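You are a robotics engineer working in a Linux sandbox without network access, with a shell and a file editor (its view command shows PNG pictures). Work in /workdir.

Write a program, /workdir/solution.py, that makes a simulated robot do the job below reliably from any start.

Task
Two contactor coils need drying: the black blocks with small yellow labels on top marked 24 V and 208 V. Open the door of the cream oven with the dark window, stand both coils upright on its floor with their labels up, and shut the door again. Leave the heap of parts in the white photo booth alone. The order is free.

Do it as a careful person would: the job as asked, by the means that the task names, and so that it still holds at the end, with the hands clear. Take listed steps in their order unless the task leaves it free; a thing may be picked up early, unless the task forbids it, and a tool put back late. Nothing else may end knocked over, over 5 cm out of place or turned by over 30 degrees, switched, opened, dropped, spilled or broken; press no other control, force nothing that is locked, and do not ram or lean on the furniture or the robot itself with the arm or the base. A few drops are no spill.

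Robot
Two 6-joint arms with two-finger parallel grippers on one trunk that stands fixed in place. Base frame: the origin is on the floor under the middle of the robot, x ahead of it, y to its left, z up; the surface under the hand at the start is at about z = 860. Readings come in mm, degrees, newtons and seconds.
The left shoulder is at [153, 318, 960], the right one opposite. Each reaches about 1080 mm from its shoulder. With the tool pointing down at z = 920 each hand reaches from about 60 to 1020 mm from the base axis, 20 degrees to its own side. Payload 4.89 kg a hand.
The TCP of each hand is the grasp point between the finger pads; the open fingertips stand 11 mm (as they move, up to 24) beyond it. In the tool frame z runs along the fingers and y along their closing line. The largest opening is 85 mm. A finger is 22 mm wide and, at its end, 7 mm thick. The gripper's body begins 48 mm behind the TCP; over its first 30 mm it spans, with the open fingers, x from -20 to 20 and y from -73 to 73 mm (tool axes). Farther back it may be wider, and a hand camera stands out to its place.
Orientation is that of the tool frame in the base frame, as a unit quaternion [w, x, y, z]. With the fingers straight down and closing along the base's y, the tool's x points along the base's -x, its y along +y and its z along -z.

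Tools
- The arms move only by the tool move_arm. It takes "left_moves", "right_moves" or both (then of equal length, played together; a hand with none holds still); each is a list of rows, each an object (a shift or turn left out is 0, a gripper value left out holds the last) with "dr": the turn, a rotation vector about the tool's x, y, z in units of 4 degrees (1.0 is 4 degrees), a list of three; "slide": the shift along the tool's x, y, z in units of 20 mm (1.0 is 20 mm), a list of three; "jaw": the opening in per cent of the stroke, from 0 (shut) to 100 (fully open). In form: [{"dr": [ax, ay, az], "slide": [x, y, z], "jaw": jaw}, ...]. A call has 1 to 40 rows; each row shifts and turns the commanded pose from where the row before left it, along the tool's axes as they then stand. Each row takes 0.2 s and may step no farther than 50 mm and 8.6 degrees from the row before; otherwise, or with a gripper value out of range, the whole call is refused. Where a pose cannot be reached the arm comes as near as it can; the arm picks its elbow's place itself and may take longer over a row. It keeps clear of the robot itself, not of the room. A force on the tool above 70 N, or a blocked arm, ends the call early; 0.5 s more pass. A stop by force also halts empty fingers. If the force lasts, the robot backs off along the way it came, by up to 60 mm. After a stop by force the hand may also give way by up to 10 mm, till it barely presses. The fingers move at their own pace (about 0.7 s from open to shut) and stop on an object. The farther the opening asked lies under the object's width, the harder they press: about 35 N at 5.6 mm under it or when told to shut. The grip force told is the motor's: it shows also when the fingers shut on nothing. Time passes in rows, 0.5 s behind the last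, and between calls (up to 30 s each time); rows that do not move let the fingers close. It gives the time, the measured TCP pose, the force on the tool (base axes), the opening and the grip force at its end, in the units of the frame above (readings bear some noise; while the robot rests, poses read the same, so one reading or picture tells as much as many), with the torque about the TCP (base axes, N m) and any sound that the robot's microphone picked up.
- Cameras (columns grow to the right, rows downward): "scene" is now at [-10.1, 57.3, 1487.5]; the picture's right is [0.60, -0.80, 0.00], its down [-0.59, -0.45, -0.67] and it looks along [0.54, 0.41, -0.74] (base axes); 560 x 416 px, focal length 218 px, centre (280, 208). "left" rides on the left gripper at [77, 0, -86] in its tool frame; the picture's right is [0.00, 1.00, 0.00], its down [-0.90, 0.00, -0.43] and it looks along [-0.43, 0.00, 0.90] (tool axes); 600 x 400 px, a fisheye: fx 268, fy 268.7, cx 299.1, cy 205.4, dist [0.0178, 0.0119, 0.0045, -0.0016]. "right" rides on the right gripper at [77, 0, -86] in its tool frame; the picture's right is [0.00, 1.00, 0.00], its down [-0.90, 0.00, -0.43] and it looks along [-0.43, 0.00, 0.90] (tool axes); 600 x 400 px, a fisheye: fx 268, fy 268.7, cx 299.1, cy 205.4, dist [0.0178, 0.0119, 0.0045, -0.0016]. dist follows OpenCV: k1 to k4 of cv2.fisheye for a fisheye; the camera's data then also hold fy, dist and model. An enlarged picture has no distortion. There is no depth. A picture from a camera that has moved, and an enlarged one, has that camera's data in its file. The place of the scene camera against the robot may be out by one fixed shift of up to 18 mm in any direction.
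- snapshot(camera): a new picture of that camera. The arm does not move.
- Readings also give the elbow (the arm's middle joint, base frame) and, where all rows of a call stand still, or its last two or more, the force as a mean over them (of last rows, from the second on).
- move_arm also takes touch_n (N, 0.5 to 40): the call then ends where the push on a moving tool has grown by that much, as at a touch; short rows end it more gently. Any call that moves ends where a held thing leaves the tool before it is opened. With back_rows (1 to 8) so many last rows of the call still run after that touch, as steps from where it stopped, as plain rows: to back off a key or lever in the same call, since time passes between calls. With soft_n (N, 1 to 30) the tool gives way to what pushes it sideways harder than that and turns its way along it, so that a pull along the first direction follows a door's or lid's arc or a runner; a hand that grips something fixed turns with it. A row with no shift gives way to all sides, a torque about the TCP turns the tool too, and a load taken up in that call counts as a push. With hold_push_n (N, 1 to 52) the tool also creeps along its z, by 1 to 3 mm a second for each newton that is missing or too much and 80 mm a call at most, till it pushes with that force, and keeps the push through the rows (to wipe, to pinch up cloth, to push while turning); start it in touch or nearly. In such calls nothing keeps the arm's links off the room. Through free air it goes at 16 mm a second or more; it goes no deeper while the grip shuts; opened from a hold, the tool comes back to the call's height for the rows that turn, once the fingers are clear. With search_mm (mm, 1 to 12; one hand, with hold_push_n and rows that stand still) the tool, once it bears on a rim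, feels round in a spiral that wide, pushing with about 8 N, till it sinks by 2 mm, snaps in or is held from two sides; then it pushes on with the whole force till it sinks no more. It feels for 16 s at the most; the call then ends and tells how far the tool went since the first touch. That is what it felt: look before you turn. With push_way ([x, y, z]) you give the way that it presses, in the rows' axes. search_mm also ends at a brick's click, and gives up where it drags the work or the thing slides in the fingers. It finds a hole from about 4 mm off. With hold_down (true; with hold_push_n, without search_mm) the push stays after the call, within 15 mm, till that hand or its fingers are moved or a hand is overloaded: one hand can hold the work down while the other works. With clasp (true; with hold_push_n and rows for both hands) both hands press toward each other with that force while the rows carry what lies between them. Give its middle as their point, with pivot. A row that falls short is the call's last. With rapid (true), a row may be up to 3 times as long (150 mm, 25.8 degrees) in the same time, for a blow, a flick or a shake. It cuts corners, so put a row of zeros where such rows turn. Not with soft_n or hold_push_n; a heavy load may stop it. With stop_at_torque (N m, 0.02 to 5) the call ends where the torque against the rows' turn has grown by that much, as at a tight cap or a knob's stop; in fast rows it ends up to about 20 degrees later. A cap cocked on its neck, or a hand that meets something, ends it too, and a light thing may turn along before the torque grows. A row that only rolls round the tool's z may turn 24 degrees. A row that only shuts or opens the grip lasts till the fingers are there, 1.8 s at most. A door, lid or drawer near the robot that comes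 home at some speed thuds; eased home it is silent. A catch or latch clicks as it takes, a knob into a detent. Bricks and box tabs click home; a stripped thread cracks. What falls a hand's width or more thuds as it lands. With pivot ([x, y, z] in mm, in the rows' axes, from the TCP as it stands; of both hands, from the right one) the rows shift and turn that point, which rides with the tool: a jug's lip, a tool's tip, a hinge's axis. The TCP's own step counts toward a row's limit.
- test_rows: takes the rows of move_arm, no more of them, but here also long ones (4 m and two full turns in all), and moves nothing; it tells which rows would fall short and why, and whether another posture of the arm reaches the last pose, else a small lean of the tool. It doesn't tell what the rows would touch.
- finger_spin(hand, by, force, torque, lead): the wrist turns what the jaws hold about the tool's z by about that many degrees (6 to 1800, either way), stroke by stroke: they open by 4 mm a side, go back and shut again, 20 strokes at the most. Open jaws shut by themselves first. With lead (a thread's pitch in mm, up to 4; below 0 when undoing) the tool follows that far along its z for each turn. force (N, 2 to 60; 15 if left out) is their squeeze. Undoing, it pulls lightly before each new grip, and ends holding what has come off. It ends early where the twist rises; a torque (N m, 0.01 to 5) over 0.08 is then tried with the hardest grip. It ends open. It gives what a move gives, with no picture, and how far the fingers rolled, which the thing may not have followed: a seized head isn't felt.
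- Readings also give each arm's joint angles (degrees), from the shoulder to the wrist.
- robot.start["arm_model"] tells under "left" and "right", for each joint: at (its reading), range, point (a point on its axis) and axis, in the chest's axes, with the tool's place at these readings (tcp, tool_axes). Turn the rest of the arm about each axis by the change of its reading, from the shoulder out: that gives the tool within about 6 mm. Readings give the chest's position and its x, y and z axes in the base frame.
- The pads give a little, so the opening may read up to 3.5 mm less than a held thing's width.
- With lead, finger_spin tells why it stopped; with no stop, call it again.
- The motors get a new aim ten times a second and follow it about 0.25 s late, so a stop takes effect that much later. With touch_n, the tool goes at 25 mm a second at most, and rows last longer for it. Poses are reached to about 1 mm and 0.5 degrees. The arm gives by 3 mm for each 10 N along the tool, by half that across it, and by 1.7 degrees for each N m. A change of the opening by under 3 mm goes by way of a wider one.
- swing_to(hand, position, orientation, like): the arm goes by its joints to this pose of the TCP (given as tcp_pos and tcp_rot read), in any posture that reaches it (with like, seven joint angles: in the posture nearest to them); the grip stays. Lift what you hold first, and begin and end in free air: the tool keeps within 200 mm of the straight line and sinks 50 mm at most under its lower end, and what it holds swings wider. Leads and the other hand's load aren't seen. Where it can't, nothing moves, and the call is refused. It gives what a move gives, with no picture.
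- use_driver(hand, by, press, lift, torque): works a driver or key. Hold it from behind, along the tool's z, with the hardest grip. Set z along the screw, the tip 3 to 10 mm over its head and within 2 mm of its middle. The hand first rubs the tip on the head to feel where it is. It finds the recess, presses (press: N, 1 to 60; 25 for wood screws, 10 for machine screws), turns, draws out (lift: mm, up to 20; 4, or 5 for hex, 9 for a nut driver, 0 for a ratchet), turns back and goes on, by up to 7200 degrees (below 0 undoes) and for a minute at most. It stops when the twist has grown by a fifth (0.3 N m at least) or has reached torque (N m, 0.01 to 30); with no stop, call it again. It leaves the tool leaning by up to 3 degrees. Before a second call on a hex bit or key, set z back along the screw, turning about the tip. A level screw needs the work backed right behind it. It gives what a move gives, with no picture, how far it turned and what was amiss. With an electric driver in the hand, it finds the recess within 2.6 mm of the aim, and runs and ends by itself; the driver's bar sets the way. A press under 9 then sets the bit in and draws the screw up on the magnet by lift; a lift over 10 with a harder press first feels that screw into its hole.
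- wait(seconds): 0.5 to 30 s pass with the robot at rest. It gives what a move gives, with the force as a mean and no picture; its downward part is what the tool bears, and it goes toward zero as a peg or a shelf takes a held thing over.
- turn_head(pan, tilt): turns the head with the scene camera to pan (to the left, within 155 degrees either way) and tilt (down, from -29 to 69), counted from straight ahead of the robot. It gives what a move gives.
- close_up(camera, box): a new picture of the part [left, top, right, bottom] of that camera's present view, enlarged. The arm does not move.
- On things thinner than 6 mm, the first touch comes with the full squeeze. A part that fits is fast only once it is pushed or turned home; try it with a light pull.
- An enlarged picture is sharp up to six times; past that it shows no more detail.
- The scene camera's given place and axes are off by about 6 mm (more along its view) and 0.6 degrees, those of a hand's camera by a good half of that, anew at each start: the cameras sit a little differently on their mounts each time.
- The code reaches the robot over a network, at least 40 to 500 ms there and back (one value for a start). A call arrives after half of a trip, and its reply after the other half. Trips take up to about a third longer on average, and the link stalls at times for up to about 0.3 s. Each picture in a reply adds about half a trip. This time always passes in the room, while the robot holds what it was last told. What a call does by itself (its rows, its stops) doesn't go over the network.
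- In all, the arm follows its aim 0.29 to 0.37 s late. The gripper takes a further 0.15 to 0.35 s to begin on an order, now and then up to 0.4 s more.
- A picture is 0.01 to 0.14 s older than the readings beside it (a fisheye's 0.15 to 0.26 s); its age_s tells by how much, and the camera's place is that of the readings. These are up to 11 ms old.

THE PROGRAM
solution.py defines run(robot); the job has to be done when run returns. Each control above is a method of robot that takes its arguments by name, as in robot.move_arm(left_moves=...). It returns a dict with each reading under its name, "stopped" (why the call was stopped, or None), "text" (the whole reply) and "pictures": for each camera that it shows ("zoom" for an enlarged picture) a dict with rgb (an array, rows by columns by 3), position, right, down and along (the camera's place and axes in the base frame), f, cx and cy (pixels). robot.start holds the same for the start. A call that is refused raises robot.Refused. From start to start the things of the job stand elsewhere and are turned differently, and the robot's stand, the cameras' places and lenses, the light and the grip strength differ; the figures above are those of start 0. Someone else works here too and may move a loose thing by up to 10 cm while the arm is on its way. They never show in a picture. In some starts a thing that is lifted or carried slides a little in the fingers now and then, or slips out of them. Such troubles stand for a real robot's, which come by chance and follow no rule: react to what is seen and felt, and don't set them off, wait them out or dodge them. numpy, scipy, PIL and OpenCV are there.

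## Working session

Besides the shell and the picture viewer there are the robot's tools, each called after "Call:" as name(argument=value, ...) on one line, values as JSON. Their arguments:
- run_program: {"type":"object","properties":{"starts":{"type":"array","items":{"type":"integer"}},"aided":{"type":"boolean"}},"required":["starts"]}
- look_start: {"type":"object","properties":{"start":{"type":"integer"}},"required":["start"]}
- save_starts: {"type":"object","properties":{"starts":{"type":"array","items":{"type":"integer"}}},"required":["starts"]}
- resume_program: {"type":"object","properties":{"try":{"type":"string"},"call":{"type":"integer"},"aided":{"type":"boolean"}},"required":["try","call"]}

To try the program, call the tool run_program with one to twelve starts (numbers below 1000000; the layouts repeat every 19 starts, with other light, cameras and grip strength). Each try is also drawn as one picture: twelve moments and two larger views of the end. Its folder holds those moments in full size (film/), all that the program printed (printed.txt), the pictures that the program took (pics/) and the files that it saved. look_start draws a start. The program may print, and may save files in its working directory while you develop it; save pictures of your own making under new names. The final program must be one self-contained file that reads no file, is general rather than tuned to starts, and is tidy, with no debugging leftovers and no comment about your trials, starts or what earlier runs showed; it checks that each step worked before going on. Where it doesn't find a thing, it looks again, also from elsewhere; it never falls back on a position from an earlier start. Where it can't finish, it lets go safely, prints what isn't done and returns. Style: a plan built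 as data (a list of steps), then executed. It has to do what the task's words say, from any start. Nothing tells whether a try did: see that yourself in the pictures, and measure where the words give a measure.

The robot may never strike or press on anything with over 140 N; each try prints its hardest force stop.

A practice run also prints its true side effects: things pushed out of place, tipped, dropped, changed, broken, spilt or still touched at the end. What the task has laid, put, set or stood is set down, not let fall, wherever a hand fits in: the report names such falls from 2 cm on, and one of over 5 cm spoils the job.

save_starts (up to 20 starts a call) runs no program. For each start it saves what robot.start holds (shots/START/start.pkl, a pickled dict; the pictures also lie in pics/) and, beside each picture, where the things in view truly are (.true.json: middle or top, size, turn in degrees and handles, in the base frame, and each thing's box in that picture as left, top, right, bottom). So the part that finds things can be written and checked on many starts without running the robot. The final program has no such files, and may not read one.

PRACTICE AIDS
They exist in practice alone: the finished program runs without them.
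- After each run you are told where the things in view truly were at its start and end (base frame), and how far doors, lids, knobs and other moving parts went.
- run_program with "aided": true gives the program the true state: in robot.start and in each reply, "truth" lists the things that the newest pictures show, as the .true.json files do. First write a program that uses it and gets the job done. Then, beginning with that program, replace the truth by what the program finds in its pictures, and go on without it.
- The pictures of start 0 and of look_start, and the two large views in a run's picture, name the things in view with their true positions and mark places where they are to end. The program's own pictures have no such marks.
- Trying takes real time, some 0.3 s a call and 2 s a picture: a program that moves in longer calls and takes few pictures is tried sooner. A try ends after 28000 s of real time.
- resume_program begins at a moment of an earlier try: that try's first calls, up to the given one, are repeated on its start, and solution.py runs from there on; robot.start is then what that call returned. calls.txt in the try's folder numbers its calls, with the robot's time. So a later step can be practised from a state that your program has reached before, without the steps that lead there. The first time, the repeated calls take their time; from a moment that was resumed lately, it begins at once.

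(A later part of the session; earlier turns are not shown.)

View /workdir/pics/a.png

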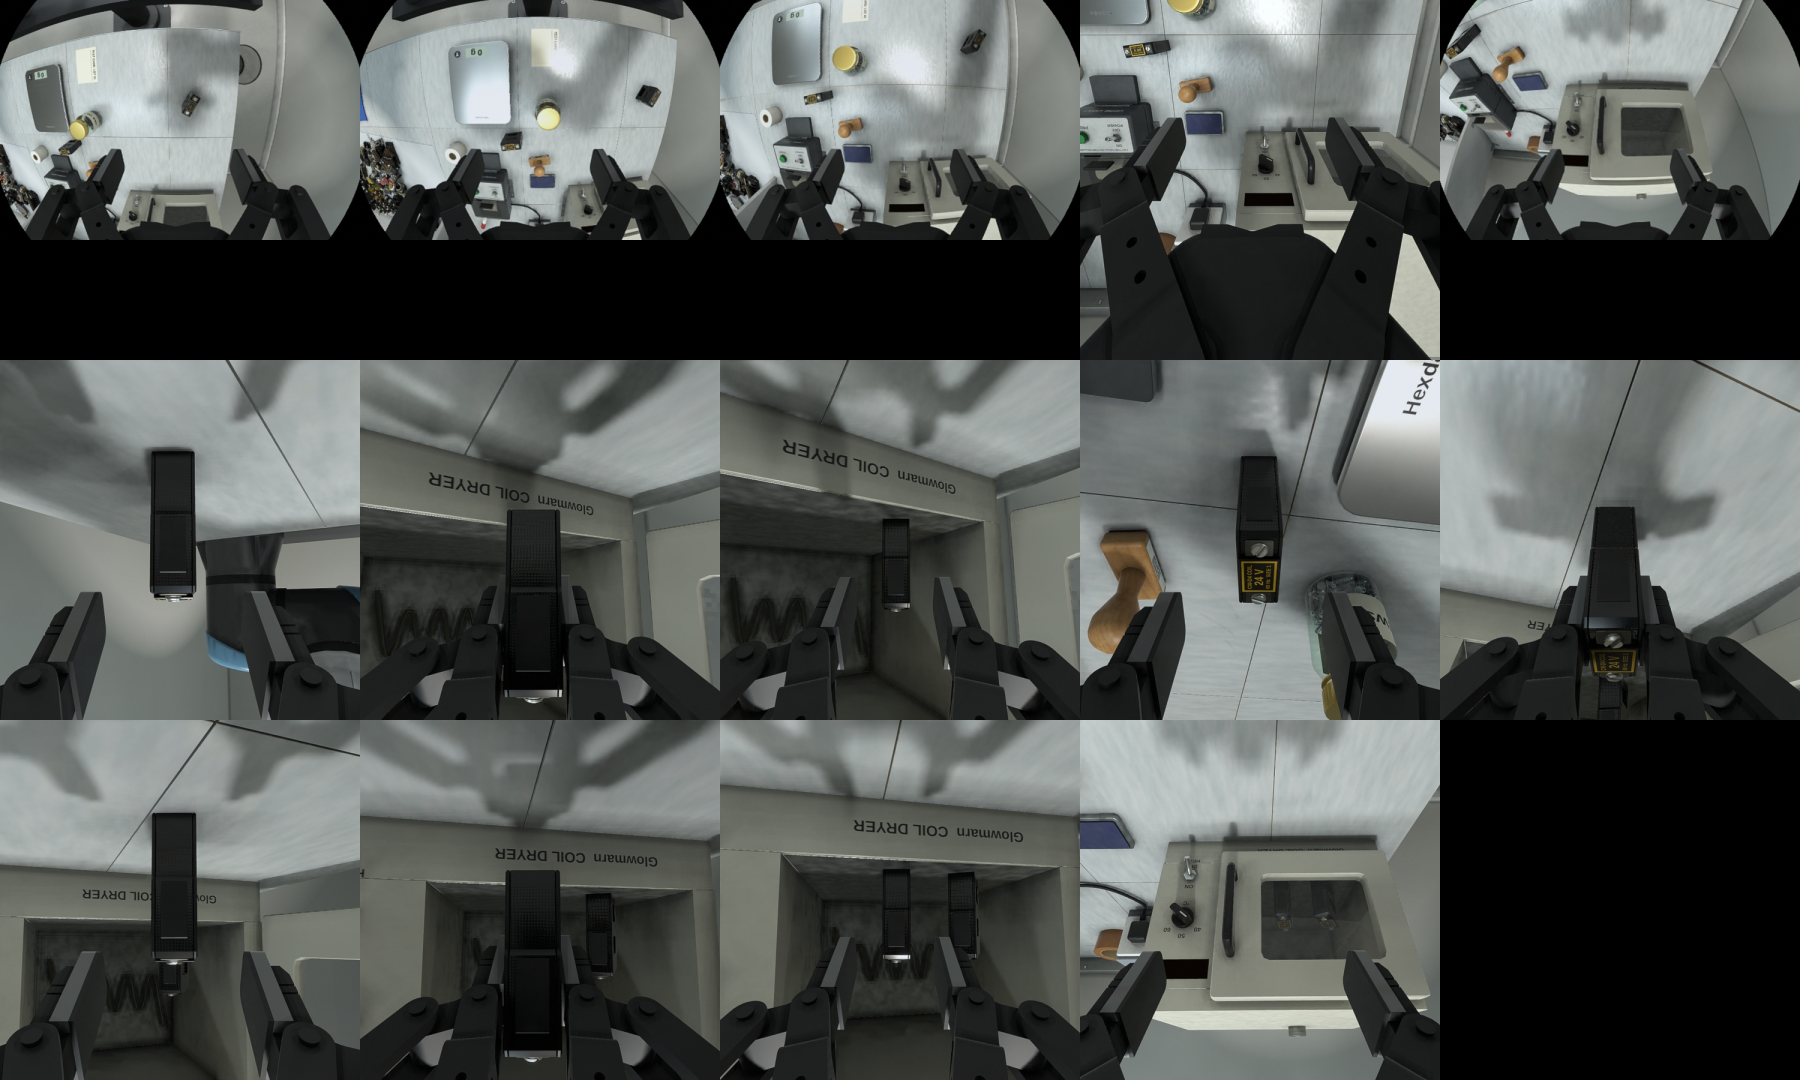

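```bash
cd /workdir && ls -la . src runs && cat src/a_geom.py
```

```text
.:
total 76
drwxr-xr-x  7 agent agent 4096 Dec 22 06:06 .
drwxr-xr-x 22 root  root  4096 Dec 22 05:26 ..
-rw-r--r--  1 agent agent 2584 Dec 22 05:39 exp0.py
-rw-r--r--  1 agent agent 2244 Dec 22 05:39 head.py
-rw-r--r--  1 agent agent  545 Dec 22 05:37 mont.py
drwxr-xr-x  2 agent agent 4096 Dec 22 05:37 pics
-rw-r--r--  1 agent agent  717 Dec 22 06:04 recs.py
drwxr-xr-x 17 agent agent 4096 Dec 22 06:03 runs
drwxr-xr-x 21 agent agent 4096 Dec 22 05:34 shots
-rw-r--r--  1 agent agent  171 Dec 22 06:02 solution.py
drwxr-xr-x  2 agent agent 4096 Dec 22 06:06 src
drwxr-xr-x  3 agent agent 4096 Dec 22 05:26 start0
-rw-r--r--  1 agent agent 1164 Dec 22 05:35 summ.py
-rw-r--r--  1 agent agent 1999 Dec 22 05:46 t_feas.py
-rw-r--r--  1 agent agent 1094 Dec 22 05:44 t_model.py
-rw-r--r--  1 agent agent 1046 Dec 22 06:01 t_replay.py
-rw-r--r--  1 agent agent 1729 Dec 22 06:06 t_see.py
-rw-r--r--  1 agent agent 1190 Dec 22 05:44 t_slots.py
-rw-r--r--  1 agent agent  688 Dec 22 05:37 tri.py

runs:
total 68
drwxr-xr-x 17 agent agent 4096 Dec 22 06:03 .
drwxr-xr-x  7 agent agent 4096 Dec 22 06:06 ..
drwxr-xr-x  4 agent agent 4096 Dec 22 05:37 002_start0
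drwxr-xr-x  4 agent agent 4096 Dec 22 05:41 003_start0
drwxr-xr-x  4 agent agent 4096 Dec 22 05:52 004_start0
drwxr-xr-x  4 agent agent 4096 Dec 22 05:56 005_start1
drwxr-xr-x  4 agent agent 4096 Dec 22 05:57 005_start10
drwxr-xr-x  4 agent agent 4096 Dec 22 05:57 005_start12
drwxr-xr-x  4 agent agent 4096 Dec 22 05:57 005_start2
drwxr-xr-x  4 agent agent 4096 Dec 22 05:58 005_start3
drwxr-xr-x  4 agent agent 4096 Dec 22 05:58 005_start4
drwxr-xr-x  4 agent agent 4096 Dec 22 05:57 005_start5
drwxr-xr-x  4 agent agent 4096 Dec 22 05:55 005_start6
drwxr-xr-x  4 agent agent 4096 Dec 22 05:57 005_start7
drwxr-xr-x  4 agent agent 4096 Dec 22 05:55 005_start9
drwxr-xr-x  3 agent agent 4096 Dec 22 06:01 006_start9
drwxr-xr-x  3 agent agent 4096 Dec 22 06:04 007_start9

src:
total 64
drwxr-xr-x 2 agent agent  4096 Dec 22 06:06 .
drwxr-xr-x 7 agent agent  4096 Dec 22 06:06 ..
-rw-r--r-- 1 agent agent  9513 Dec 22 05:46 a_geom.py
-rw-r--r-- 1 agent agent  5180 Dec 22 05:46 b_plan.py
-rw-r--r-- 1 agent agent  2706 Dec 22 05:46 c_hand.py
-rw-r--r-- 1 agent agent  8526 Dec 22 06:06 d_see.py
-rw-r--r-- 1 agent agent 13314 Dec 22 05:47 e_job.py
-rw-r--r-- 1 agent agent  3934 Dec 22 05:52 z_aided.py
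"""Open the coil dryer, stand both contactor coils on its floor and shut it again.

Lengths are in mm and angles in degrees. A hand pose is [x, y, z, heading, pitch]: the
fingers point along the heading, pitched below the level, and close along a level line.
"""
from dataclasses import dataclass
from itertools import product

import cv2
import numpy as np
from scipy import ndimage
from scipy.sparse.csgraph import dijkstra
from scipy.spatial.transform import Rotation

TABLE = 860.0
UP = np.array([0.0, 0.0, 1.0])
STROKE = 85.0
COIL = np.array([52.0, 21.0, 71.0])
CORNERS = np.array(list(product((-1.0, 1.0), repeat=3)))

# The oven in its own frame: origin under the hinge, x into the chamber, y to the left.
OVEN_FRONT, OVEN_FLOOR = 12.0, 40.0
OVEN_WALLS = [((12, -300, 0), (242, 0, 40)), ((12, -300, 210), (242, 0, 234)),
              ((12, -300, 0), (242, -214, 234)), ((12, -16, 0), (242, 0, 234)),
              ((225, -300, 0), (242, 0, 234))]
OVEN_CONTROLS = ((-14, -278, 40), (12, -240, 146))
OVEN_VENT = ((175, -130, 232), (210, -95, 256))
DOOR_LEAF = ((-7, -218, 35), (10, 0, 222))
DOOR_HANDLE = ((-44, -204, 74), (-7, -192, 184))
HANDLE_BAR = np.array([-38.0, -198.0, 128.0])
DOOR_WIDE = 106.0


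class Trouble(Exception):
    """A step did not come out as it should."""


# ---------------------------------------------------------------- geometry

def wrap(angle, period=360.0):
    return (angle + period / 2) % period - period / 2


def length(v):
    return np.sqrt(np.sum(v * v, axis=-1))


def unit(v):
    return v / np.maximum(length(v), 1e-9)[..., None]


def level(heading):
    a = np.radians(heading)
    return np.stack([np.cos(a), np.sin(a), np.zeros_like(a)], axis=-1)


def spin(angle):
    """Rotation matrices about the vertical."""
    x = level(np.asarray(angle, float))
    return np.stack([x, np.cross(UP, x), np.broadcast_to(UP, x.shape)], axis=-1)


def tool_axes(pose):
    pose = np.asarray(pose, float)
    pitch = np.radians(pose[..., 4:5])
    z = level(pose[..., 3]) * np.cos(pitch) - UP * np.sin(pitch)
    y = level(pose[..., 3] + 90)
    return np.stack([np.cross(y, z), y, z], axis=-1)


def hand_pose(point, heading, pitch):
    return np.array([*point, heading, pitch], float)


def shifted(pose, by):
    return pose + np.array([*by, 0.0, 0.0])


def backed(pose, distance):
    return shifted(pose, -distance * tool_axes(pose)[:, 2])


def span(a, b):
    """Roughly how far any part of the hand travels between two poses."""
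    return length((b - a) * [1, 1, 1, 4, 4])


def trace(poses, step=8.0):
    """Closely spaced poses along the straight legs between the given ones."""
    legs = [np.linspace(a, b, int(span(a, b) / step) + 2) for a, b in zip(poses, poses[1:])]
    return np.concatenate(legs) if legs else np.array(poses)


def beads(a, b, radius, count):
    """A row of spheres (x, y, z, r) from a to b."""
    t = np.linspace(0, 1, count)[:, None]
    centres = np.asarray(a, float)[..., None, :] * (1 - t) + np.asarray(b, float)[..., None, :] * t
    return np.concatenate([centres, np.full(centres.shape[:-1] + (1,), float(radius))], axis=-1)


@dataclass
class Box:
    centre: np.ndarray
    axes: np.ndarray
    half: np.ndarray

    def distance(self, points):
        beyond = np.abs((points - self.centre) @ self.axes) - self.half
        return length(np.maximum(beyond, 0)) + np.minimum(beyond.max(axis=-1), 0)

    def corners(self):
        return self.centre + (CORNERS * self.half) @ self.axes.T

    def spheres(self, radius=3.0):
        """Small spheres that outline the box."""
        ticks = [np.linspace(radius - h, h - radius, int(h / 9) + 2) for h in self.half]
        points = self.centre + np.array(list(product(*ticks))) @ self.axes.T
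        return np.c_[points, np.full(len(points), radius + 1)]

    def seen_from(self, pose):
        """The box in the tool's frame."""
        axes = tool_axes(pose)
        return Box((self.centre - pose[:3]) @ axes, axes.T @ self.axes, self.half)

    def carried_to(self, pose):
        """A box given in the tool's frame, in the base frame."""
        axes = tool_axes(pose)
        return Box(pose[:3] + axes @ self.centre, axes @ self.axes, self.half)


@dataclass
class Oven:
    hinge: np.ndarray
    yaw: float
    door: float = 0.0

    def point(self, local, swing=0.0):
        return self.hinge + np.asarray(local, float) @ spin(self.yaw - swing).T

    def local(self, points):
        return (points - self.hinge) @ spin(self.yaw)

    def box(self, bounds, swing=0.0):
        low, high = np.array(bounds, float)
        return Box(self.point((low + high) / 2, swing), spin(self.yaw - swing), (high - low) / 2)

    def body(self):
        return [self.box(b) for b in OVEN_WALLS + [OVEN_CONTROLS, OVEN_VENT]]

    def leaf(self):
        return [self.box(DOOR_LEAF, self.door), self.box(DOOR_HANDLE, self.door)]


# ---------------------------------------------------------------- the robot's shape

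def gripper_spheres(opening):
    """The gripper with its camera, in the tool's frame."""
    half = opening / 2
    knuckle = -77.5 + np.sqrt(57.5 ** 2 - (half - 5.7) ** 2)
    elbow = np.array([55 + 0.17 * half, -63.5 - 0.56 * half])
    parts = [beads((0, 0, -103), (0, 0, -140), 39, 3), beads((0, -24, -86), (0, 24, -86), 22, 3),
             beads((-44, 0, -104), (-44, 0, -140), 19, 4), beads((80, 0, -103), (45, 0, -118), 17, 3)]
    for s in (-1, 1):
        for x in (-6, 6):
            parts.append(beads((x, s * (half + 5), knuckle + 39.5), (x, s * (half + 7), knuckle + 9), 6, 4))
        for x in (-10, 10):
            parts.append(beads((x, s * (half + 8), knuckle - 3), (x, s * 13, -66), 9, 4))
        parts.append(beads((0, s * (half + 21), knuckle - 7), (0, s * (elbow[0] - 4), elbow[1]), 13, 4))
    return np.concatenate(parts)


class Arm:
    """Inverse kinematics of one arm in its elbow-up, wrist-down posture."""

    def __init__(self, name, start):
        model = start["arm_model"][name]
        used = [0, 1, 3, 4, 5, 6]
        base, shoulder, elbow, fore, wrist1, flange = np.array(model["point"])[used]
        across = np.array(model["axis"][1])
        self.name = name
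        self.base = base + start["chest position"]
        self.offsets = np.array([shoulder - base, elbow - shoulder, wrist1 - fore]) @ across
        self.side = np.sign(self.offsets[0])
        self.upper = length(elbow - shoulder - self.offsets[1] * across)
        self.fore = length(fore - elbow)
        self.wrist = abs((flange - wrist1) @ model["axis"][5])
        self.hand = abs((model["tcp"] - wrist1) @ model["axis"][6])
        self.limits = np.array(model["range"])[used] + [6, -6]
        self.limits[2, 0], self.limits[4] = 20, (18, 162)

    def solve(self, poses):
        """Whether the poses are in reach, and the spheres of the upper and the lower arm."""
        axes = tool_axes(poses)
        x, z = axes[..., 0], axes[..., 2]
        wrist2 = poses[:, :3] - self.hand * z
        out = wrist2 - self.base
        lean = self.offsets.sum() / np.maximum(length(out[:, :2]), 1.0)
        heading = np.degrees(np.arctan2(out[:, 1], out[:, 0]) - np.arcsin(np.clip(lean, -1, 1)))
        ahead, across = level(heading), level(heading + 90)
        link = unit(np.cross(z, across))
        wrist1 = wrist2 - self.wrist * link
        reach, rise = np.sum((wrist1 - self.base) * ahead, axis=1), wrist1[:, 2] - self.base[2]
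        bend = (reach ** 2 + rise ** 2 - self.upper ** 2 - self.fore ** 2) / (2 * self.upper * self.fore)
        q3 = np.arccos(np.clip(bend, -1, 1))
        q2 = np.arctan2(reach, rise) - np.arctan2(self.fore * np.sin(q3), self.upper + self.fore * np.cos(q3))
        q4 = q2 + q3 + np.arctan2(link[:, 2], np.sum(link * ahead, axis=1))
        q5 = np.arccos(np.clip(self.side * np.sum(z * across, axis=1), -1, 1))
        q6 = np.arctan2(self.side * np.sum(np.cross(x, link) * z, axis=1), -np.sum(x * link, axis=1))
        joints = np.c_[self.side * heading, np.degrees(np.c_[q2, q3, q4, q5, q6])]
        fits = np.all((joints > self.limits[:, 0]) & (joints < self.limits[:, 1]), axis=1) & (np.abs(lean) < 0.75)

        base = np.broadcast_to(self.base, wrist1.shape)
        shoulder = base + self.offsets[0] * across
        elbow = shoulder + self.upper * (ahead * np.sin(q2)[:, None] + UP * np.cos(q2)[:, None])
        crook = elbow + self.offsets[1] * across
        fore = wrist1 - self.offsets[2] * across
        upper = [beads(base, base - 140 * UP, 66, 3), beads(shoulder, elbow, 62, 8), beads(crook, crook, 62, 1)]
        lower = [beads(crook, fore, 44, 10), beads(fore - 22 * self.side * across, wrist1, 44, 5),
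                 beads(wrist1 - 22 * link, wrist2, 44, 4), beads(wrist2 - 22 * z, wrist2 + 75 * z, 43, 4)]
        return fits, joints, np.concatenate(upper, axis=1), np.concatenate(lower, axis=1)

    def spheres(self, pose, opening):
        """The whole arm at one pose."""
        upper, lower = self.solve(pose[None])[2:]
        return np.concatenate([upper[0], lower[0], attach(gripper_spheres(opening), pose[None])[0]])


def attach(spheres, poses):
    centres = poses[:, None, :3] + spheres[:, :3] @ tool_axes(poses).transpose(0, 2, 1)
    return np.concatenate([centres, np.broadcast_to(spheres[:, 3:], centres.shape[:2] + (1,))], axis=-1)


def gap_between(a, b):
    """The least gap between two sets of spheres, for each pose."""
    a, b = a[..., :, None, :], b[..., None, :, :]
    return (length(a[..., :3] - b[..., :3]) - a[..., 3] - b[..., 3]).min(axis=(-2, -1))
```

```bash
cd /workdir && cat src/b_plan.py src/c_hand.py
```

```text
# ---------------------------------------------------------------- planning

TRUNK = Box(np.array([-100.0, 0.0, 1200.0]), np.eye(3), np.array([160.0, 130.0, 420.0]))
OUT_OF_REACH = -1000.0


@dataclass
class Room:
    """All that one arm has to keep clear of."""
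    arm: Arm
    boxes: list
    other_arm: np.ndarray
    clutter: object = None

    def gaps(self, poses, opening, load=None, floor=TABLE):
        """The least gap to anything, for each pose. A load is a box in the tool's frame."""
        fits, _, upper, lower = self.arm.solve(poses)
        result = np.full(len(poses), OUT_OF_REACH)
        if not fits.any():
            return result
        poses, upper, lower = poses[fits], upper[fits], lower[fits]
        hand = attach(gripper_spheres(opening), poses)
        outline = np.concatenate([lower[:, 10::2], hand[:, :13:2], hand[:, 13::6]], axis=1)
        own = [gap_between(outline, upper) - 10, gap_between(outline, self.other_arm[::2]) - 45,
               gap_between(lower[:, :10:2], self.other_arm[::2]) - 45, gap_between(hand[:, :13], lower[:, :10]),
               (np.concatenate([lower, hand], axis=1) @ [0, 0, 1, -1]).min(axis=1) - TABLE]
        parts = [upper[:, 6:], lower, hand]
        if load is not None:
            parts.append(attach(load.spheres(), poses))
            own.append((parts[-1] @ [0, 0, 1, -1]).min(axis=1) - floor)
        result[fits] = np.min(own + [self.gaps_of(np.concatenate(parts, axis=1)).min(axis=1)], axis=0)
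        return result

    def gaps_of(self, spheres):
        centres = spheres[..., :3]
        gaps = [box.distance(centres) for box in self.boxes + [TRUNK]]
        if self.clutter is not None:
            gaps.append(self.clutter.distance(centres))
        return np.min(gaps, axis=0) - spheres[..., 3]

    def gap(self, poses, opening, load=None, floor=TABLE):
        return self.gaps(trace(poses), opening, load, floor).min()

    def route(self, start, goal, opening, load=None, margin=20.0):
        """Poses that lead from start to goal, or None. A load is carried low."""
        ends = self.gaps(np.array([start, goal]), opening, load)
        if ends[1] < 0:
            return None
        ends[0] = max(ends[0], -15.0) if ends[0] > OUT_OF_REACH else margin

        def free(poses):
            need = np.minimum(ends[0] - 2 + 0.1 * span(poses, start), ends[1] - 2 + 0.1 * span(poses, goal))
            return (self.gaps(poses, opening, load) >= np.minimum(need, margin)) | (span(poses, start) < 1)

        if free(trace([start, goal], 12)).all():
            return [start, goal]
        rng = np.random.default_rng(0)
        for spread in (0.6, 1.3):
            nodes = start + rng.random((450, 1)) * (goal - start)
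            nodes[:, :2] += rng.normal(0, 130 * spread, (450, 2))
            nodes[:, 2] += rng.random(450) ** 2 * 330 * spread
            nodes[:, 3] += rng.normal(0, 30 * spread, 450)
            if load is None:
                nodes[:, 4] += rng.random(450) * (90 - nodes[:, 4])
            raised = [shifted(end, h * UP) for end in (start, goal) for h in (25, 50, 90, 150, 230)]
            nodes = np.concatenate([raised, nodes])
            nodes = np.concatenate([[start, goal], nodes[free(nodes)][:160]])
            cost = span(nodes[:, None], nodes[None])
            if load is not None:
                height = np.maximum(nodes[:, 2] - max(start[2], goal[2]), 0)
                cost *= 1 + (height[:, None] + height[None]) / 80
            cost += 60
            checked = set()
            while len(checked) < 350:
                total, before = dijkstra(cost, indices=0, return_predecessors=True)
                if not np.isfinite(total[1]):
                    break
                chain = [1]
                while chain[0] != 0:
                    chain.insert(0, before[chain[0]])
                for leg in zip(chain, chain[1:]):
                    if leg not in checked:
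                        checked.add(leg)
                        if not free(trace(nodes[list(leg)], 12)).all():
                            cost[leg] = np.inf
                            break
                else:
                    return list(nodes[chain])
        return None


def handle_pose(oven, swing, slant, pitch):
    """The hand on the door's handle, its heading slanted against the door's normal."""
    return backed(hand_pose(oven.point(HANDLE_BAR, swing), oven.yaw - swing + slant, pitch), 4)


def grasp_pose(coil, heading, pitch):
    """The hand on a coil that rests on the table, the pads' middle a little above the coil's."""
    top = coil.corners()[:, 2].max()
    height = top - 26 if pitch < 50 else top - 17
    tips = 24 * np.sin(np.radians(pitch)) + 11 * abs(np.cos(np.radians(pitch)))
    point = coil.centre - 8 * np.cos(np.radians(pitch)) * level(heading)
    return hand_pose([*point[:2], max(height, TABLE + tips + 4)], heading, pitch)


def resting_pose(load, point, heading, pitch):
    """The hand's pose at which its load stands on the given point."""
    box = load.carried_to(hand_pose(np.zeros(3), heading, pitch))
    return hand_pose(point - np.array([*box.centre[:2], box.corners()[:, 2].min()]), heading, pitch)


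# ---------------------------------------------------------------- moving

class Hand:
    """One arm of the robot: where it is, and calls that move it."""

    def __init__(self, robot, name):
        self.robot, self.name = robot, name
        self.arm = Arm(name, robot.start)
        self.reply = robot.start
        self.opening = self.width
        self.aim = self.pose

    @property
    def place(self):
        w, x, y, z = self.reply[self.name + "_tcp_rot"]
        return np.array(self.reply[self.name + "_tcp_pos"], float), Rotation.from_quat([x, y, z, w]).as_matrix()

    @property
    def pose(self):
        point, axes = self.place
        heading = np.degrees(np.arctan2(-axes[0, 1], axes[1, 1]))
        pitch = np.degrees(np.arctan2(-axes[2, 2], axes[:, 2] @ level(heading)))
        facing = self.arm.side * self.reply[self.name + "_joint angles"][0]
        return hand_pose(point, facing + wrap(heading - facing), pitch)

    @property
    def width(self):
        return self.reply[self.name + "_width"]

    def send(self, rows, **options):
        self.reply = self.robot.move_arm(**{self.name + "_moves": rows}, **options)
        return self.reply["stopped"]

    def jaw(self, opening):
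        self.opening = opening
        self.send([{"jaw": float(min(100.0, 100 * opening / STROKE))}])

    def follow(self, poses, step=36.0, opening=None, eased=True, **options):
        """Go through the poses. Returns why the robot stopped on the way, or None."""
        way, last = [], self.aim
        for pose in poses:
            count = int(span(last, pose) / step * (1.3 if eased else 1.0)) + 1
            ticks = np.arange(1, count + 1) / count
            if eased:
                ticks = ticks - 0.3 * np.sin(2 * np.pi * ticks) / (2 * np.pi) * (count > 2)
                ticks = np.append(ticks, 1.0)
            way += [last + t * (pose - last) for t in ticks]
            last = pose
        for first in range(0, len(way), 40):
            part = way[first:first + 40]
            point, axes = self.aim[:3], tool_axes(self.aim)
            rows = []
            for pose in part:
                turn = Rotation.from_matrix(axes.T @ tool_axes(pose)).as_rotvec(degrees=True)
                rows.append({"slide": ((pose[:3] - point) @ axes / 20).tolist(), "dr": (turn / 4).tolist()})
                point, axes = pose[:3], tool_axes(pose)
            if opening is not None:
                rows[0]["jaw"], self.opening = float(min(100.0, 100 * opening / STROKE)), opening
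            stopped = self.send(rows, **options)
            self.aim = part[-1]
            if stopped:
                self.aim = self.pose
                return stopped
        return None
```

```bash
cd /workdir && cat src/e_job.py src/z_aided.py
```

```text
# ---------------------------------------------------------------- the job

LEFT_SLOT = dict(depth=(62, 66), across=(-72, -66, -60), heading=(20, 25, 30, 35))
RIGHT_SLOT = dict(depth=(62, 66), across=(-150, -140, -132, -124, -116), heading=(-5, 0, 5, 10, 15, 20))
LOW_PITCHES = (31, 35)
HOVER = 7.0


@dataclass
class Grasp:
    pose: np.ndarray
    approach: np.ndarray
    width: float
    load: Box

    @property
    def opening(self):
        return min(self.width + 30, STROKE)

    @property
    def lifted(self):
        return shifted(self.pose, 22 * UP)


def heading_of(direction):
    return np.degrees(np.arctan2(direction[1], direction[0]))


def is_upright(coil):
    return coil.axes[2, 2] > 0.9


class Job:
    def __init__(self, robot):
        self.robot = robot
        self.hands = [Hand(robot, "left"), Hand(robot, "right")]
        self.hand, self.idle = self.hands
        self.oven = self.clutter = self.load = None
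        self.coils, self.stowed = [], []

    # ---- moving about

    def room(self, without=None, door=True):
        coils = [c for c in self.coils + self.stowed if c is not without]
        boxes = self.oven.body() + (self.oven.leaf() if door else []) + coils
        return Room(self.hand.arm, boxes, self.idle.arm.spheres(self.idle.pose, STROKE), self.clutter)

    def move(self, poses, **options):
        stopped = self.hand.follow(poses, **options)
        if stopped:
            raise Trouble(f"the arm stopped: {stopped}")
        if span(self.hand.pose, self.hand.aim) > 12:
            self.hand.aim = self.hand.pose
            raise Trouble("the arm fell short of its aim")

    def travel(self, goal, opening=None):
        """Take the empty hand to a pose by a free way."""
        opening = self.hand.opening if opening is None else opening
        route = self.room().route(self.hand.aim, goal, max(opening, self.hand.opening))
        if route is None:
            raise Trouble("no free way for the hand")
        self.move(route[1:], opening=opening)

    def raise_hands(self):
        for hand in self.hands:
            home = hand_pose([370, -330 * hand.arm.side, 1230], 0, 90)
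            if hand.follow([hand_pose([*hand.aim[:2], max(hand.aim[2], 1200)], *hand.aim[3:]), home], opening=STROKE):
                raise Trouble(f"the {hand.name} hand could not be raised")

    def choose_hand(self):
        front = self.oven.point([0, -115, 0])
        self.hand, self.idle = sorted(self.hands, key=lambda h: length(h.arm.base - front))

    # ---- the door

    def door_hold(self, start, end):
        """The slant and pitch with which the hand swings the door most freely."""
        room = self.room(door=False)
        swings = np.linspace(start, end, 28)

        def merit(hold):
            poses = np.array([handle_pose(self.oven, s, *hold) for s in swings])
            poses = np.concatenate([poses, [backed(poses[0], 60), backed(poses[-1], 60)]])
            return min(room.gaps(poses, 40).min(), 15) - abs(hold[0] - 15) / 10 - abs(hold[1] - 45) / 5

        hold = max(product((0, 15, 30), (40, 45, 52)), key=merit)
        if merit(hold) < 0:
            raise Trouble("no room for the hand to swing the door")
        return hold

    def swing_door(self, end):
        start = self.oven.door
        hold = self.door_hold(start, end)
        grip = handle_pose(self.oven, start, *hold)
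        self.travel(backed(grip, 60), opening=45)
        self.move([grip], step=14)
        self.hand.jaw(0)
        try:
            if not 5 < self.hand.width < 16:
                raise Trouble("the fingers missed the handle")
            near = 5.0
            if start < near:
                self.door_arc(hold, near, 1.5)
            self.door_arc(hold, max(end, near), 4.0)
            if end < near:
                self.hand.follow([handle_pose(self.oven, s, *hold) for s in np.arange(near, -1.6, -0.5)],
                                 eased=False, touch_n=14)
                self.oven.door = 0.0
        finally:
            self.hand.jaw(45)
            self.hand.follow([backed(self.hand.aim, 60)], step=20)

    def door_arc(self, hold, end, pace):
        count = int(abs(end - self.oven.door) / pace * 1.4) + 2
        ticks = np.arange(1, count + 1) / count
        swings = self.oven.door + (end - self.oven.door) * (ticks - 0.7 * np.sin(2 * np.pi * ticks) / (2 * np.pi))
        stopped = self.hand.follow([handle_pose(self.oven, s, *hold) for s in swings], step=45, eased=False)
        self.oven.door = float(np.clip(self.oven.yaw + hold[0] - self.hand.pose[3], 0, 110))
        if stopped or self.hand.width < 5:
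            raise Trouble(f"the door did not follow the hand: {stopped or 'the handle slipped out'}")

    def open_door(self):
        self.swing_door(DOOR_WIDE)

    def shut_door(self):
        self.swing_door(0.0)

    # ---- choosing grasps and places

    def grasps(self, coil, axis, pitches, room, least):
        """Grasps with room to spare, the fingers closing along that axis of the coil. Best first."""
        found = []
        for turn, pitch in product((90, -90), pitches):
            heading = wrap(heading_of(coil.axes[:, axis]) + turn)
            for heading in [heading] + [heading - 360 * np.sign(heading)] * int(abs(heading) > 120):
                pose = grasp_pose(coil, heading, pitch)
                grasp = Grasp(pose, backed(pose, 75), COIL[axis], coil.seen_from(pose))
                gap = min(room.gaps(trace([grasp.approach, pose], 12), grasp.opening).min() + 1,
                          room.gaps(trace([pose, grasp.lifted], 12), grasp.width).min() + 1)
                if gap >= least:
                    found.append((min(gap, 14) - span(self.hand.aim, pose) / 500, grasp))
        return [grasp for _, grasp in sorted(found, key=lambda f: -f[0])]

    def insertion(self, load, pitch, slot, room):
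        """The freest way into the chamber: (gap, entry pose, pose with the coil on the floor)."""
        best = (OUT_OF_REACH, None, None)
        for depth, across, heading in product(slot["depth"], slot["across"], slot["heading"]):
            heading += self.oven.yaw
            rest = resting_pose(load, self.oven.point([depth, across, OVEN_FLOOR]), heading, pitch)
            hover = shifted(rest, HOVER * UP)
            for rise in (4, 30):
                entry = shifted(hover, rise * UP - 105 * level(heading))
                poses = trace([entry, hover], 20)
                gap = min(room.gaps(np.vstack([poses, rest]), COIL[1] + 16).min(),
                          room.gaps_of(attach(load.spheres(), poses[:1]))[0].min(),
                          room.gaps_of(attach(load.spheres(), poses) + 20 * np.append(UP, 0)).min())
                gap += (depth - 62) / 3 - rise / 15
                if gap > best[0]:
                    best = (gap, entry, rest)
        return best

    def plan_stowing(self, coil, slot):
        """A low grasp from which the coil can be carried into the chamber, or None."""
        if not is_upright(coil):
            return None
        room = self.room(without=coil)
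        plans = []
        for grasp in self.grasps(coil, 1, LOW_PITCHES, room, 9):
            plans.append((*self.insertion(grasp.load, grasp.pose[4], slot, room), grasp))
        for gap, entry, _, grasp in sorted(plans, key=lambda p: -p[0]):
            if gap > max(2, max(p[0] for p in plans) - 5):
                route = room.route(grasp.lifted, entry, grasp.width, grasp.load)
                if route is not None and max(p[2] for p in route) < entry[2] + 30:
                    return grasp
        return None

    def plan_shift(self, coil, spots, wanted):
        """A grasp from above, and a route to the first spot at which the upright coil is as wanted."""
        room = self.room(without=coil)
        axis = 0 if abs(coil.axes[2, 1]) > 0.9 else 1
        options = []
        for grasp in self.grasps(coil, axis, (90, 70, 110, 55) if is_upright(coil) else (45, 55, 125, 135), room, 3):
            label = grasp.load.axes[:, 2]
            options.append((grasp, np.degrees(np.arctan2(-label[2], -label[0]))))
        for point, yaw in spots:
            placed = Box(point + COIL[2] / 2 * UP, spin(yaw), COIL / 2)
            if room.gaps_of(placed.spheres()).min() < 30 or not wanted(placed, room):
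                continue
            for grasp, pitch in options:
                if not 30 < pitch < 150:
                    continue
                headings = yaw + (90 if axis == 0 else 0) + np.array([-360, -180, 0, 180, 360])
                for heading in sorted(headings, key=lambda h: abs(h - grasp.pose[3]))[:2]:
                    rest = resting_pose(grasp.load, point, heading, pitch)
                    if room.gap([rest, backed(rest, 75)], grasp.opening) > 8:
                        route = room.route(grasp.lifted, shifted(rest, 22 * UP), grasp.width, grasp.load)
                        if route is not None:
                            return grasp, route
        raise Trouble("no way to move the coil to a better place")

    # ---- handling a coil

    def pick(self, coil, grasp):
        """Take the coil, unless a last look shows that it is no longer there."""
        self.travel(grasp.approach, opening=grasp.opening)
        seen = self.see_coil(coil)
        if seen is None or length(seen.centre - coil.centre) > 12 or seen.axes[:, 0] @ coil.axes[:, 0] < 0.98:
            raise Trouble("the coil is not where it was")
        turn = wrap(heading_of(seen.axes @ grasp.load.axes[1]) - 90 - grasp.pose[3])
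        pose = grasp_pose(seen, grasp.pose[3] + turn, grasp.pose[4])
        self.move([backed(pose, 55), pose], step=14)
        self.hand.jaw(0)
        if abs(self.hand.width + 2 - grasp.width) > 6:
            self.let_go(grasp.opening)
            raise Trouble("the fingers missed the coil")
        self.coils = [c for c in self.coils if c is not coil]
        self.load = seen.seen_from(self.hand.pose)
        self.carry([shifted(self.hand.aim, 22 * UP)], step=10)

    def carry(self, poses, step=24):
        width = self.hand.width
        stopped = self.hand.follow(poses, step=step)
        if self.hand.width < width - 8 or (stopped and self.hand.jaw(0) is None and self.hand.width < width - 8):
            self.load = None
            raise Trouble("the coil slipped out of the fingers")
        if stopped:
            raise Trouble(f"the arm stopped: {stopped}")

    def set_down(self, floor, play):
        """Lower the coil until it touches, and let go. Returns it as it then stands."""
        above = self.load.carried_to(self.hand.pose).corners()[:, 2].min() - floor
        if above > 14:
            self.hand.follow([shifted(self.hand.aim, (10 - above) * UP)], step=4, eased=False, touch_n=5)
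            above = 10
        stopped = self.hand.follow([shifted(self.hand.aim, -(above + 8) * UP)], step=1.2, eased=False, touch_n=5)
        coil = self.load.carried_to(self.hand.pose)
        width = self.hand.width
        self.load = None
        self.let_go(width + play)
        if not stopped:
            raise Trouble("the coil did not touch down")
        return Box(np.append(coil.centre[:2], floor + COIL[2] / 2), spin(heading_of(coil.axes[:, 0])), COIL / 2)

    def let_go(self, opening):
        self.hand.jaw(min(opening, STROKE))
        pose = self.hand.aim
        if pose[4] < 40:
            self.hand.follow([shifted(pose, 3 * UP - 30 * level(pose[3])), shifted(pose, 25 * UP - 95 * level(pose[3]))], step=14)
        else:
            self.hand.follow([backed(pose, 75)], step=14)

    def shift(self, coil, spots, wanted):
        grasp, route = self.plan_shift(coil, spots, wanted)
        self.pick(coil, grasp)
        self.carry(route[1:])
        self.load = self.see_held()
        self.coils.append(self.set_down(TABLE, 30))

    def bring_forward(self, coil):
        """Stand the coil before the chamber, turned so that the hand can take it from the front."""
        spots = [(self.oven.point([x, y, 0]), self.oven.yaw + heading)
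                 for x, y, heading in product((-110, -150, -200, -260, -320), (-130, -90, -170, -220), (20, 0, 45, -25, 75))]
        self.shift(coil, spots, lambda placed, room: self.grasps(placed, 1, LOW_PITCHES[:1], room, 12))

    def stow(self, slot):
        order = sorted(self.coils, key=lambda c: -self.oven.local(c.centre)[0])
        for coil in order:
            grasp = self.plan_stowing(coil, slot)
            if grasp:
                break
        else:
            self.bring_forward(order[0])
            coil = self.coils[-1]
            grasp = self.plan_stowing(coil, slot)
            if grasp is None:
                raise Trouble("no way to carry the coil into the oven")
        self.pick(coil, grasp)
        room = self.room()
        _, entry, _ = self.insertion(self.load, grasp.pose[4], slot, room)
        route = room.route(self.hand.aim, entry, grasp.width, self.load)
        self.carry(route[1:])
        self.load = self.see_held()
        gap, entry, rest = self.insertion(self.load, grasp.pose[4], slot, room)
        print("insertion", round(gap, 1), self.oven.local(rest[:3]).round(), rest[3:])
        self.carry([entry, shifted(rest, HOVER * UP)], step=12)
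        self.stowed.append(self.set_down(TABLE + OVEN_FLOOR, 18))
        self.see_chamber()


import pickle, time, builtins
def print(*a):
    with open('log.txt', 'a') as f: builtins.print(*a, file=f)
class Rec:
    def __init__(s, robot): s.r = robot; s.start = robot.start; s.n = 0; s.truth = robot.start.get('truth'); s.Refused = robot.Refused; s.tag = ''
    def __getattr__(s, name):
        def call(**kw):
            r = getattr(s.r, name)(**kw); s.n += 1
            if r.get('truth'): s.truth = r['truth']
            if r.get('stopped'): print('  stop', s.n, r['t'], r['stopped'][:90])
            for k in r:
                if not k.startswith(('left_', 'right_', 'chest', 'head', 'left joints', 'right joints', 'stopped')) and k not in ('t', 'text', 'taken', 'truth', 'pictures') and name != 'close_up': print('  note', s.n, k, str(r[k])[:120])
            if r.get('pictures'):
                pickle.dump((s.tag, name, kw, r), open(f'rec{s.n:03d}.pkl', 'wb'))
            return r
        return call

class Aided(Job):
    def snap(s, tag, box=None):
        s.robot.tag = (tag, s.hand.name, s.hand.pose, s.hand.width)
        if box is None: return s.robot.snapshot(camera=s.hand.name)
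        return s.robot.close_up(camera=s.hand.name, box=box)
    def bx(s, t): return Box(np.array(t['centre']), spin(t['yaw']), np.array(t['size']) / 2)
    def true_coils(s): return [t for t in s.robot.truth if t['name'] == 'contactor coil']
    def find_oven(s):
        s.robot.turn_head(pan=0, tilt=40); s.robot.tag = ('scene',); s.robot.snapshot(camera='scene')
        T = {t['name']: t for t in s.robot.truth}
        s.oven = Oven(np.array(T['dryer door']['pivot']), 0.); s.choose_hand()
        obs = [s.bx(t) for t in T.values() if 'foot_top_z' in t and t['size'][2] > 5 and t['name'] != 'contactor coil'] + [s.oven.box(((-60, -670, 0), (90, -510, 120)))]
        class C:
            def distance(_, p): return np.min([b.distance(p) for b in obs], 0)
        s.clutter = C(); s.coils = [s.bx(t) for t in s.true_coils()]
        for x, y, z, a, p in [(-330, -120, 330, 0, 95), (-300, -400, 330, 0, 95), (-150, -270, 310, 0, 100)]:
            s.travel(hand_pose(s.oven.point([x, y, z]), a, p)); s.snap('survey')
        s.snap('fingers', [130, 190, 470, 400])
        s.travel(hand_pose(s.oven.point([-150, -170, 240]), 0, 55)); s.snap('survey'); s.snap('oven', [150, 50, 450, 350])
    def resurvey(s):
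        s.travel(hand_pose(s.oven.point([-280, -220, 330]), 0, 95), opening=85); s.snap('survey')
        print('  coils', [(t['centre'], t['yaw'], t['tilt']) for t in s.true_coils()])
        s.coils = [s.bx(t) for t in s.true_coils() if t['centre'][2] < 900]
    def see_coil(s, coil):
        s.snap('coil', [180, 80, 420, 320])
        t = min(s.true_coils(), key=lambda t: length(t['centre'] - coil.centre)); b = s.bx(t)
        if b.axes[:, 0] @ coil.axes[:, 0] < 0: b.axes = b.axes @ spin(180.)
        print('  see_coil', (b.centre - coil.centre).round(), 'aim err', (s.hand.pose - s.hand.aim).round(1))
        return b
    def see_held(s):
        s.snap('held', [150, 50, 450, 350]); b = s.load.carried_to(s.hand.pose)
        t = min(s.true_coils(), key=lambda t: length(t['centre'] - b.centre))
        print('  held', ((t['centre'] - b.centre) @ spin(s.hand.pose[3])).round(1), 'tilt', t['tilt'], 'w', s.hand.width, 'aim err', (s.hand.pose - s.hand.aim).round(1))
        return s.load
    def see_chamber(s): s.snap('chamber', [150, 50, 450, 350])

def run(robot):
    job = Aided(Rec(robot))
    job.raise_hands(); job.find_oven(); job.open_door()
    for slot in (LEFT_SLOT, RIGHT_SLOT):
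        for k in range(3):
            try: job.stow(slot); break
            except Trouble as e:
                print('TROUBLE', e); job.resurvey()
                if any(t['tilt'] > 10 for t in job.true_coils()): return
    job.shut_door()
    job.travel(hand_pose(job.oven.point([-150, -170, 240]), 0, 55), opening=85); job.snap('shut', [150, 50, 450, 350])
    print('cpu', time.process_time())
```

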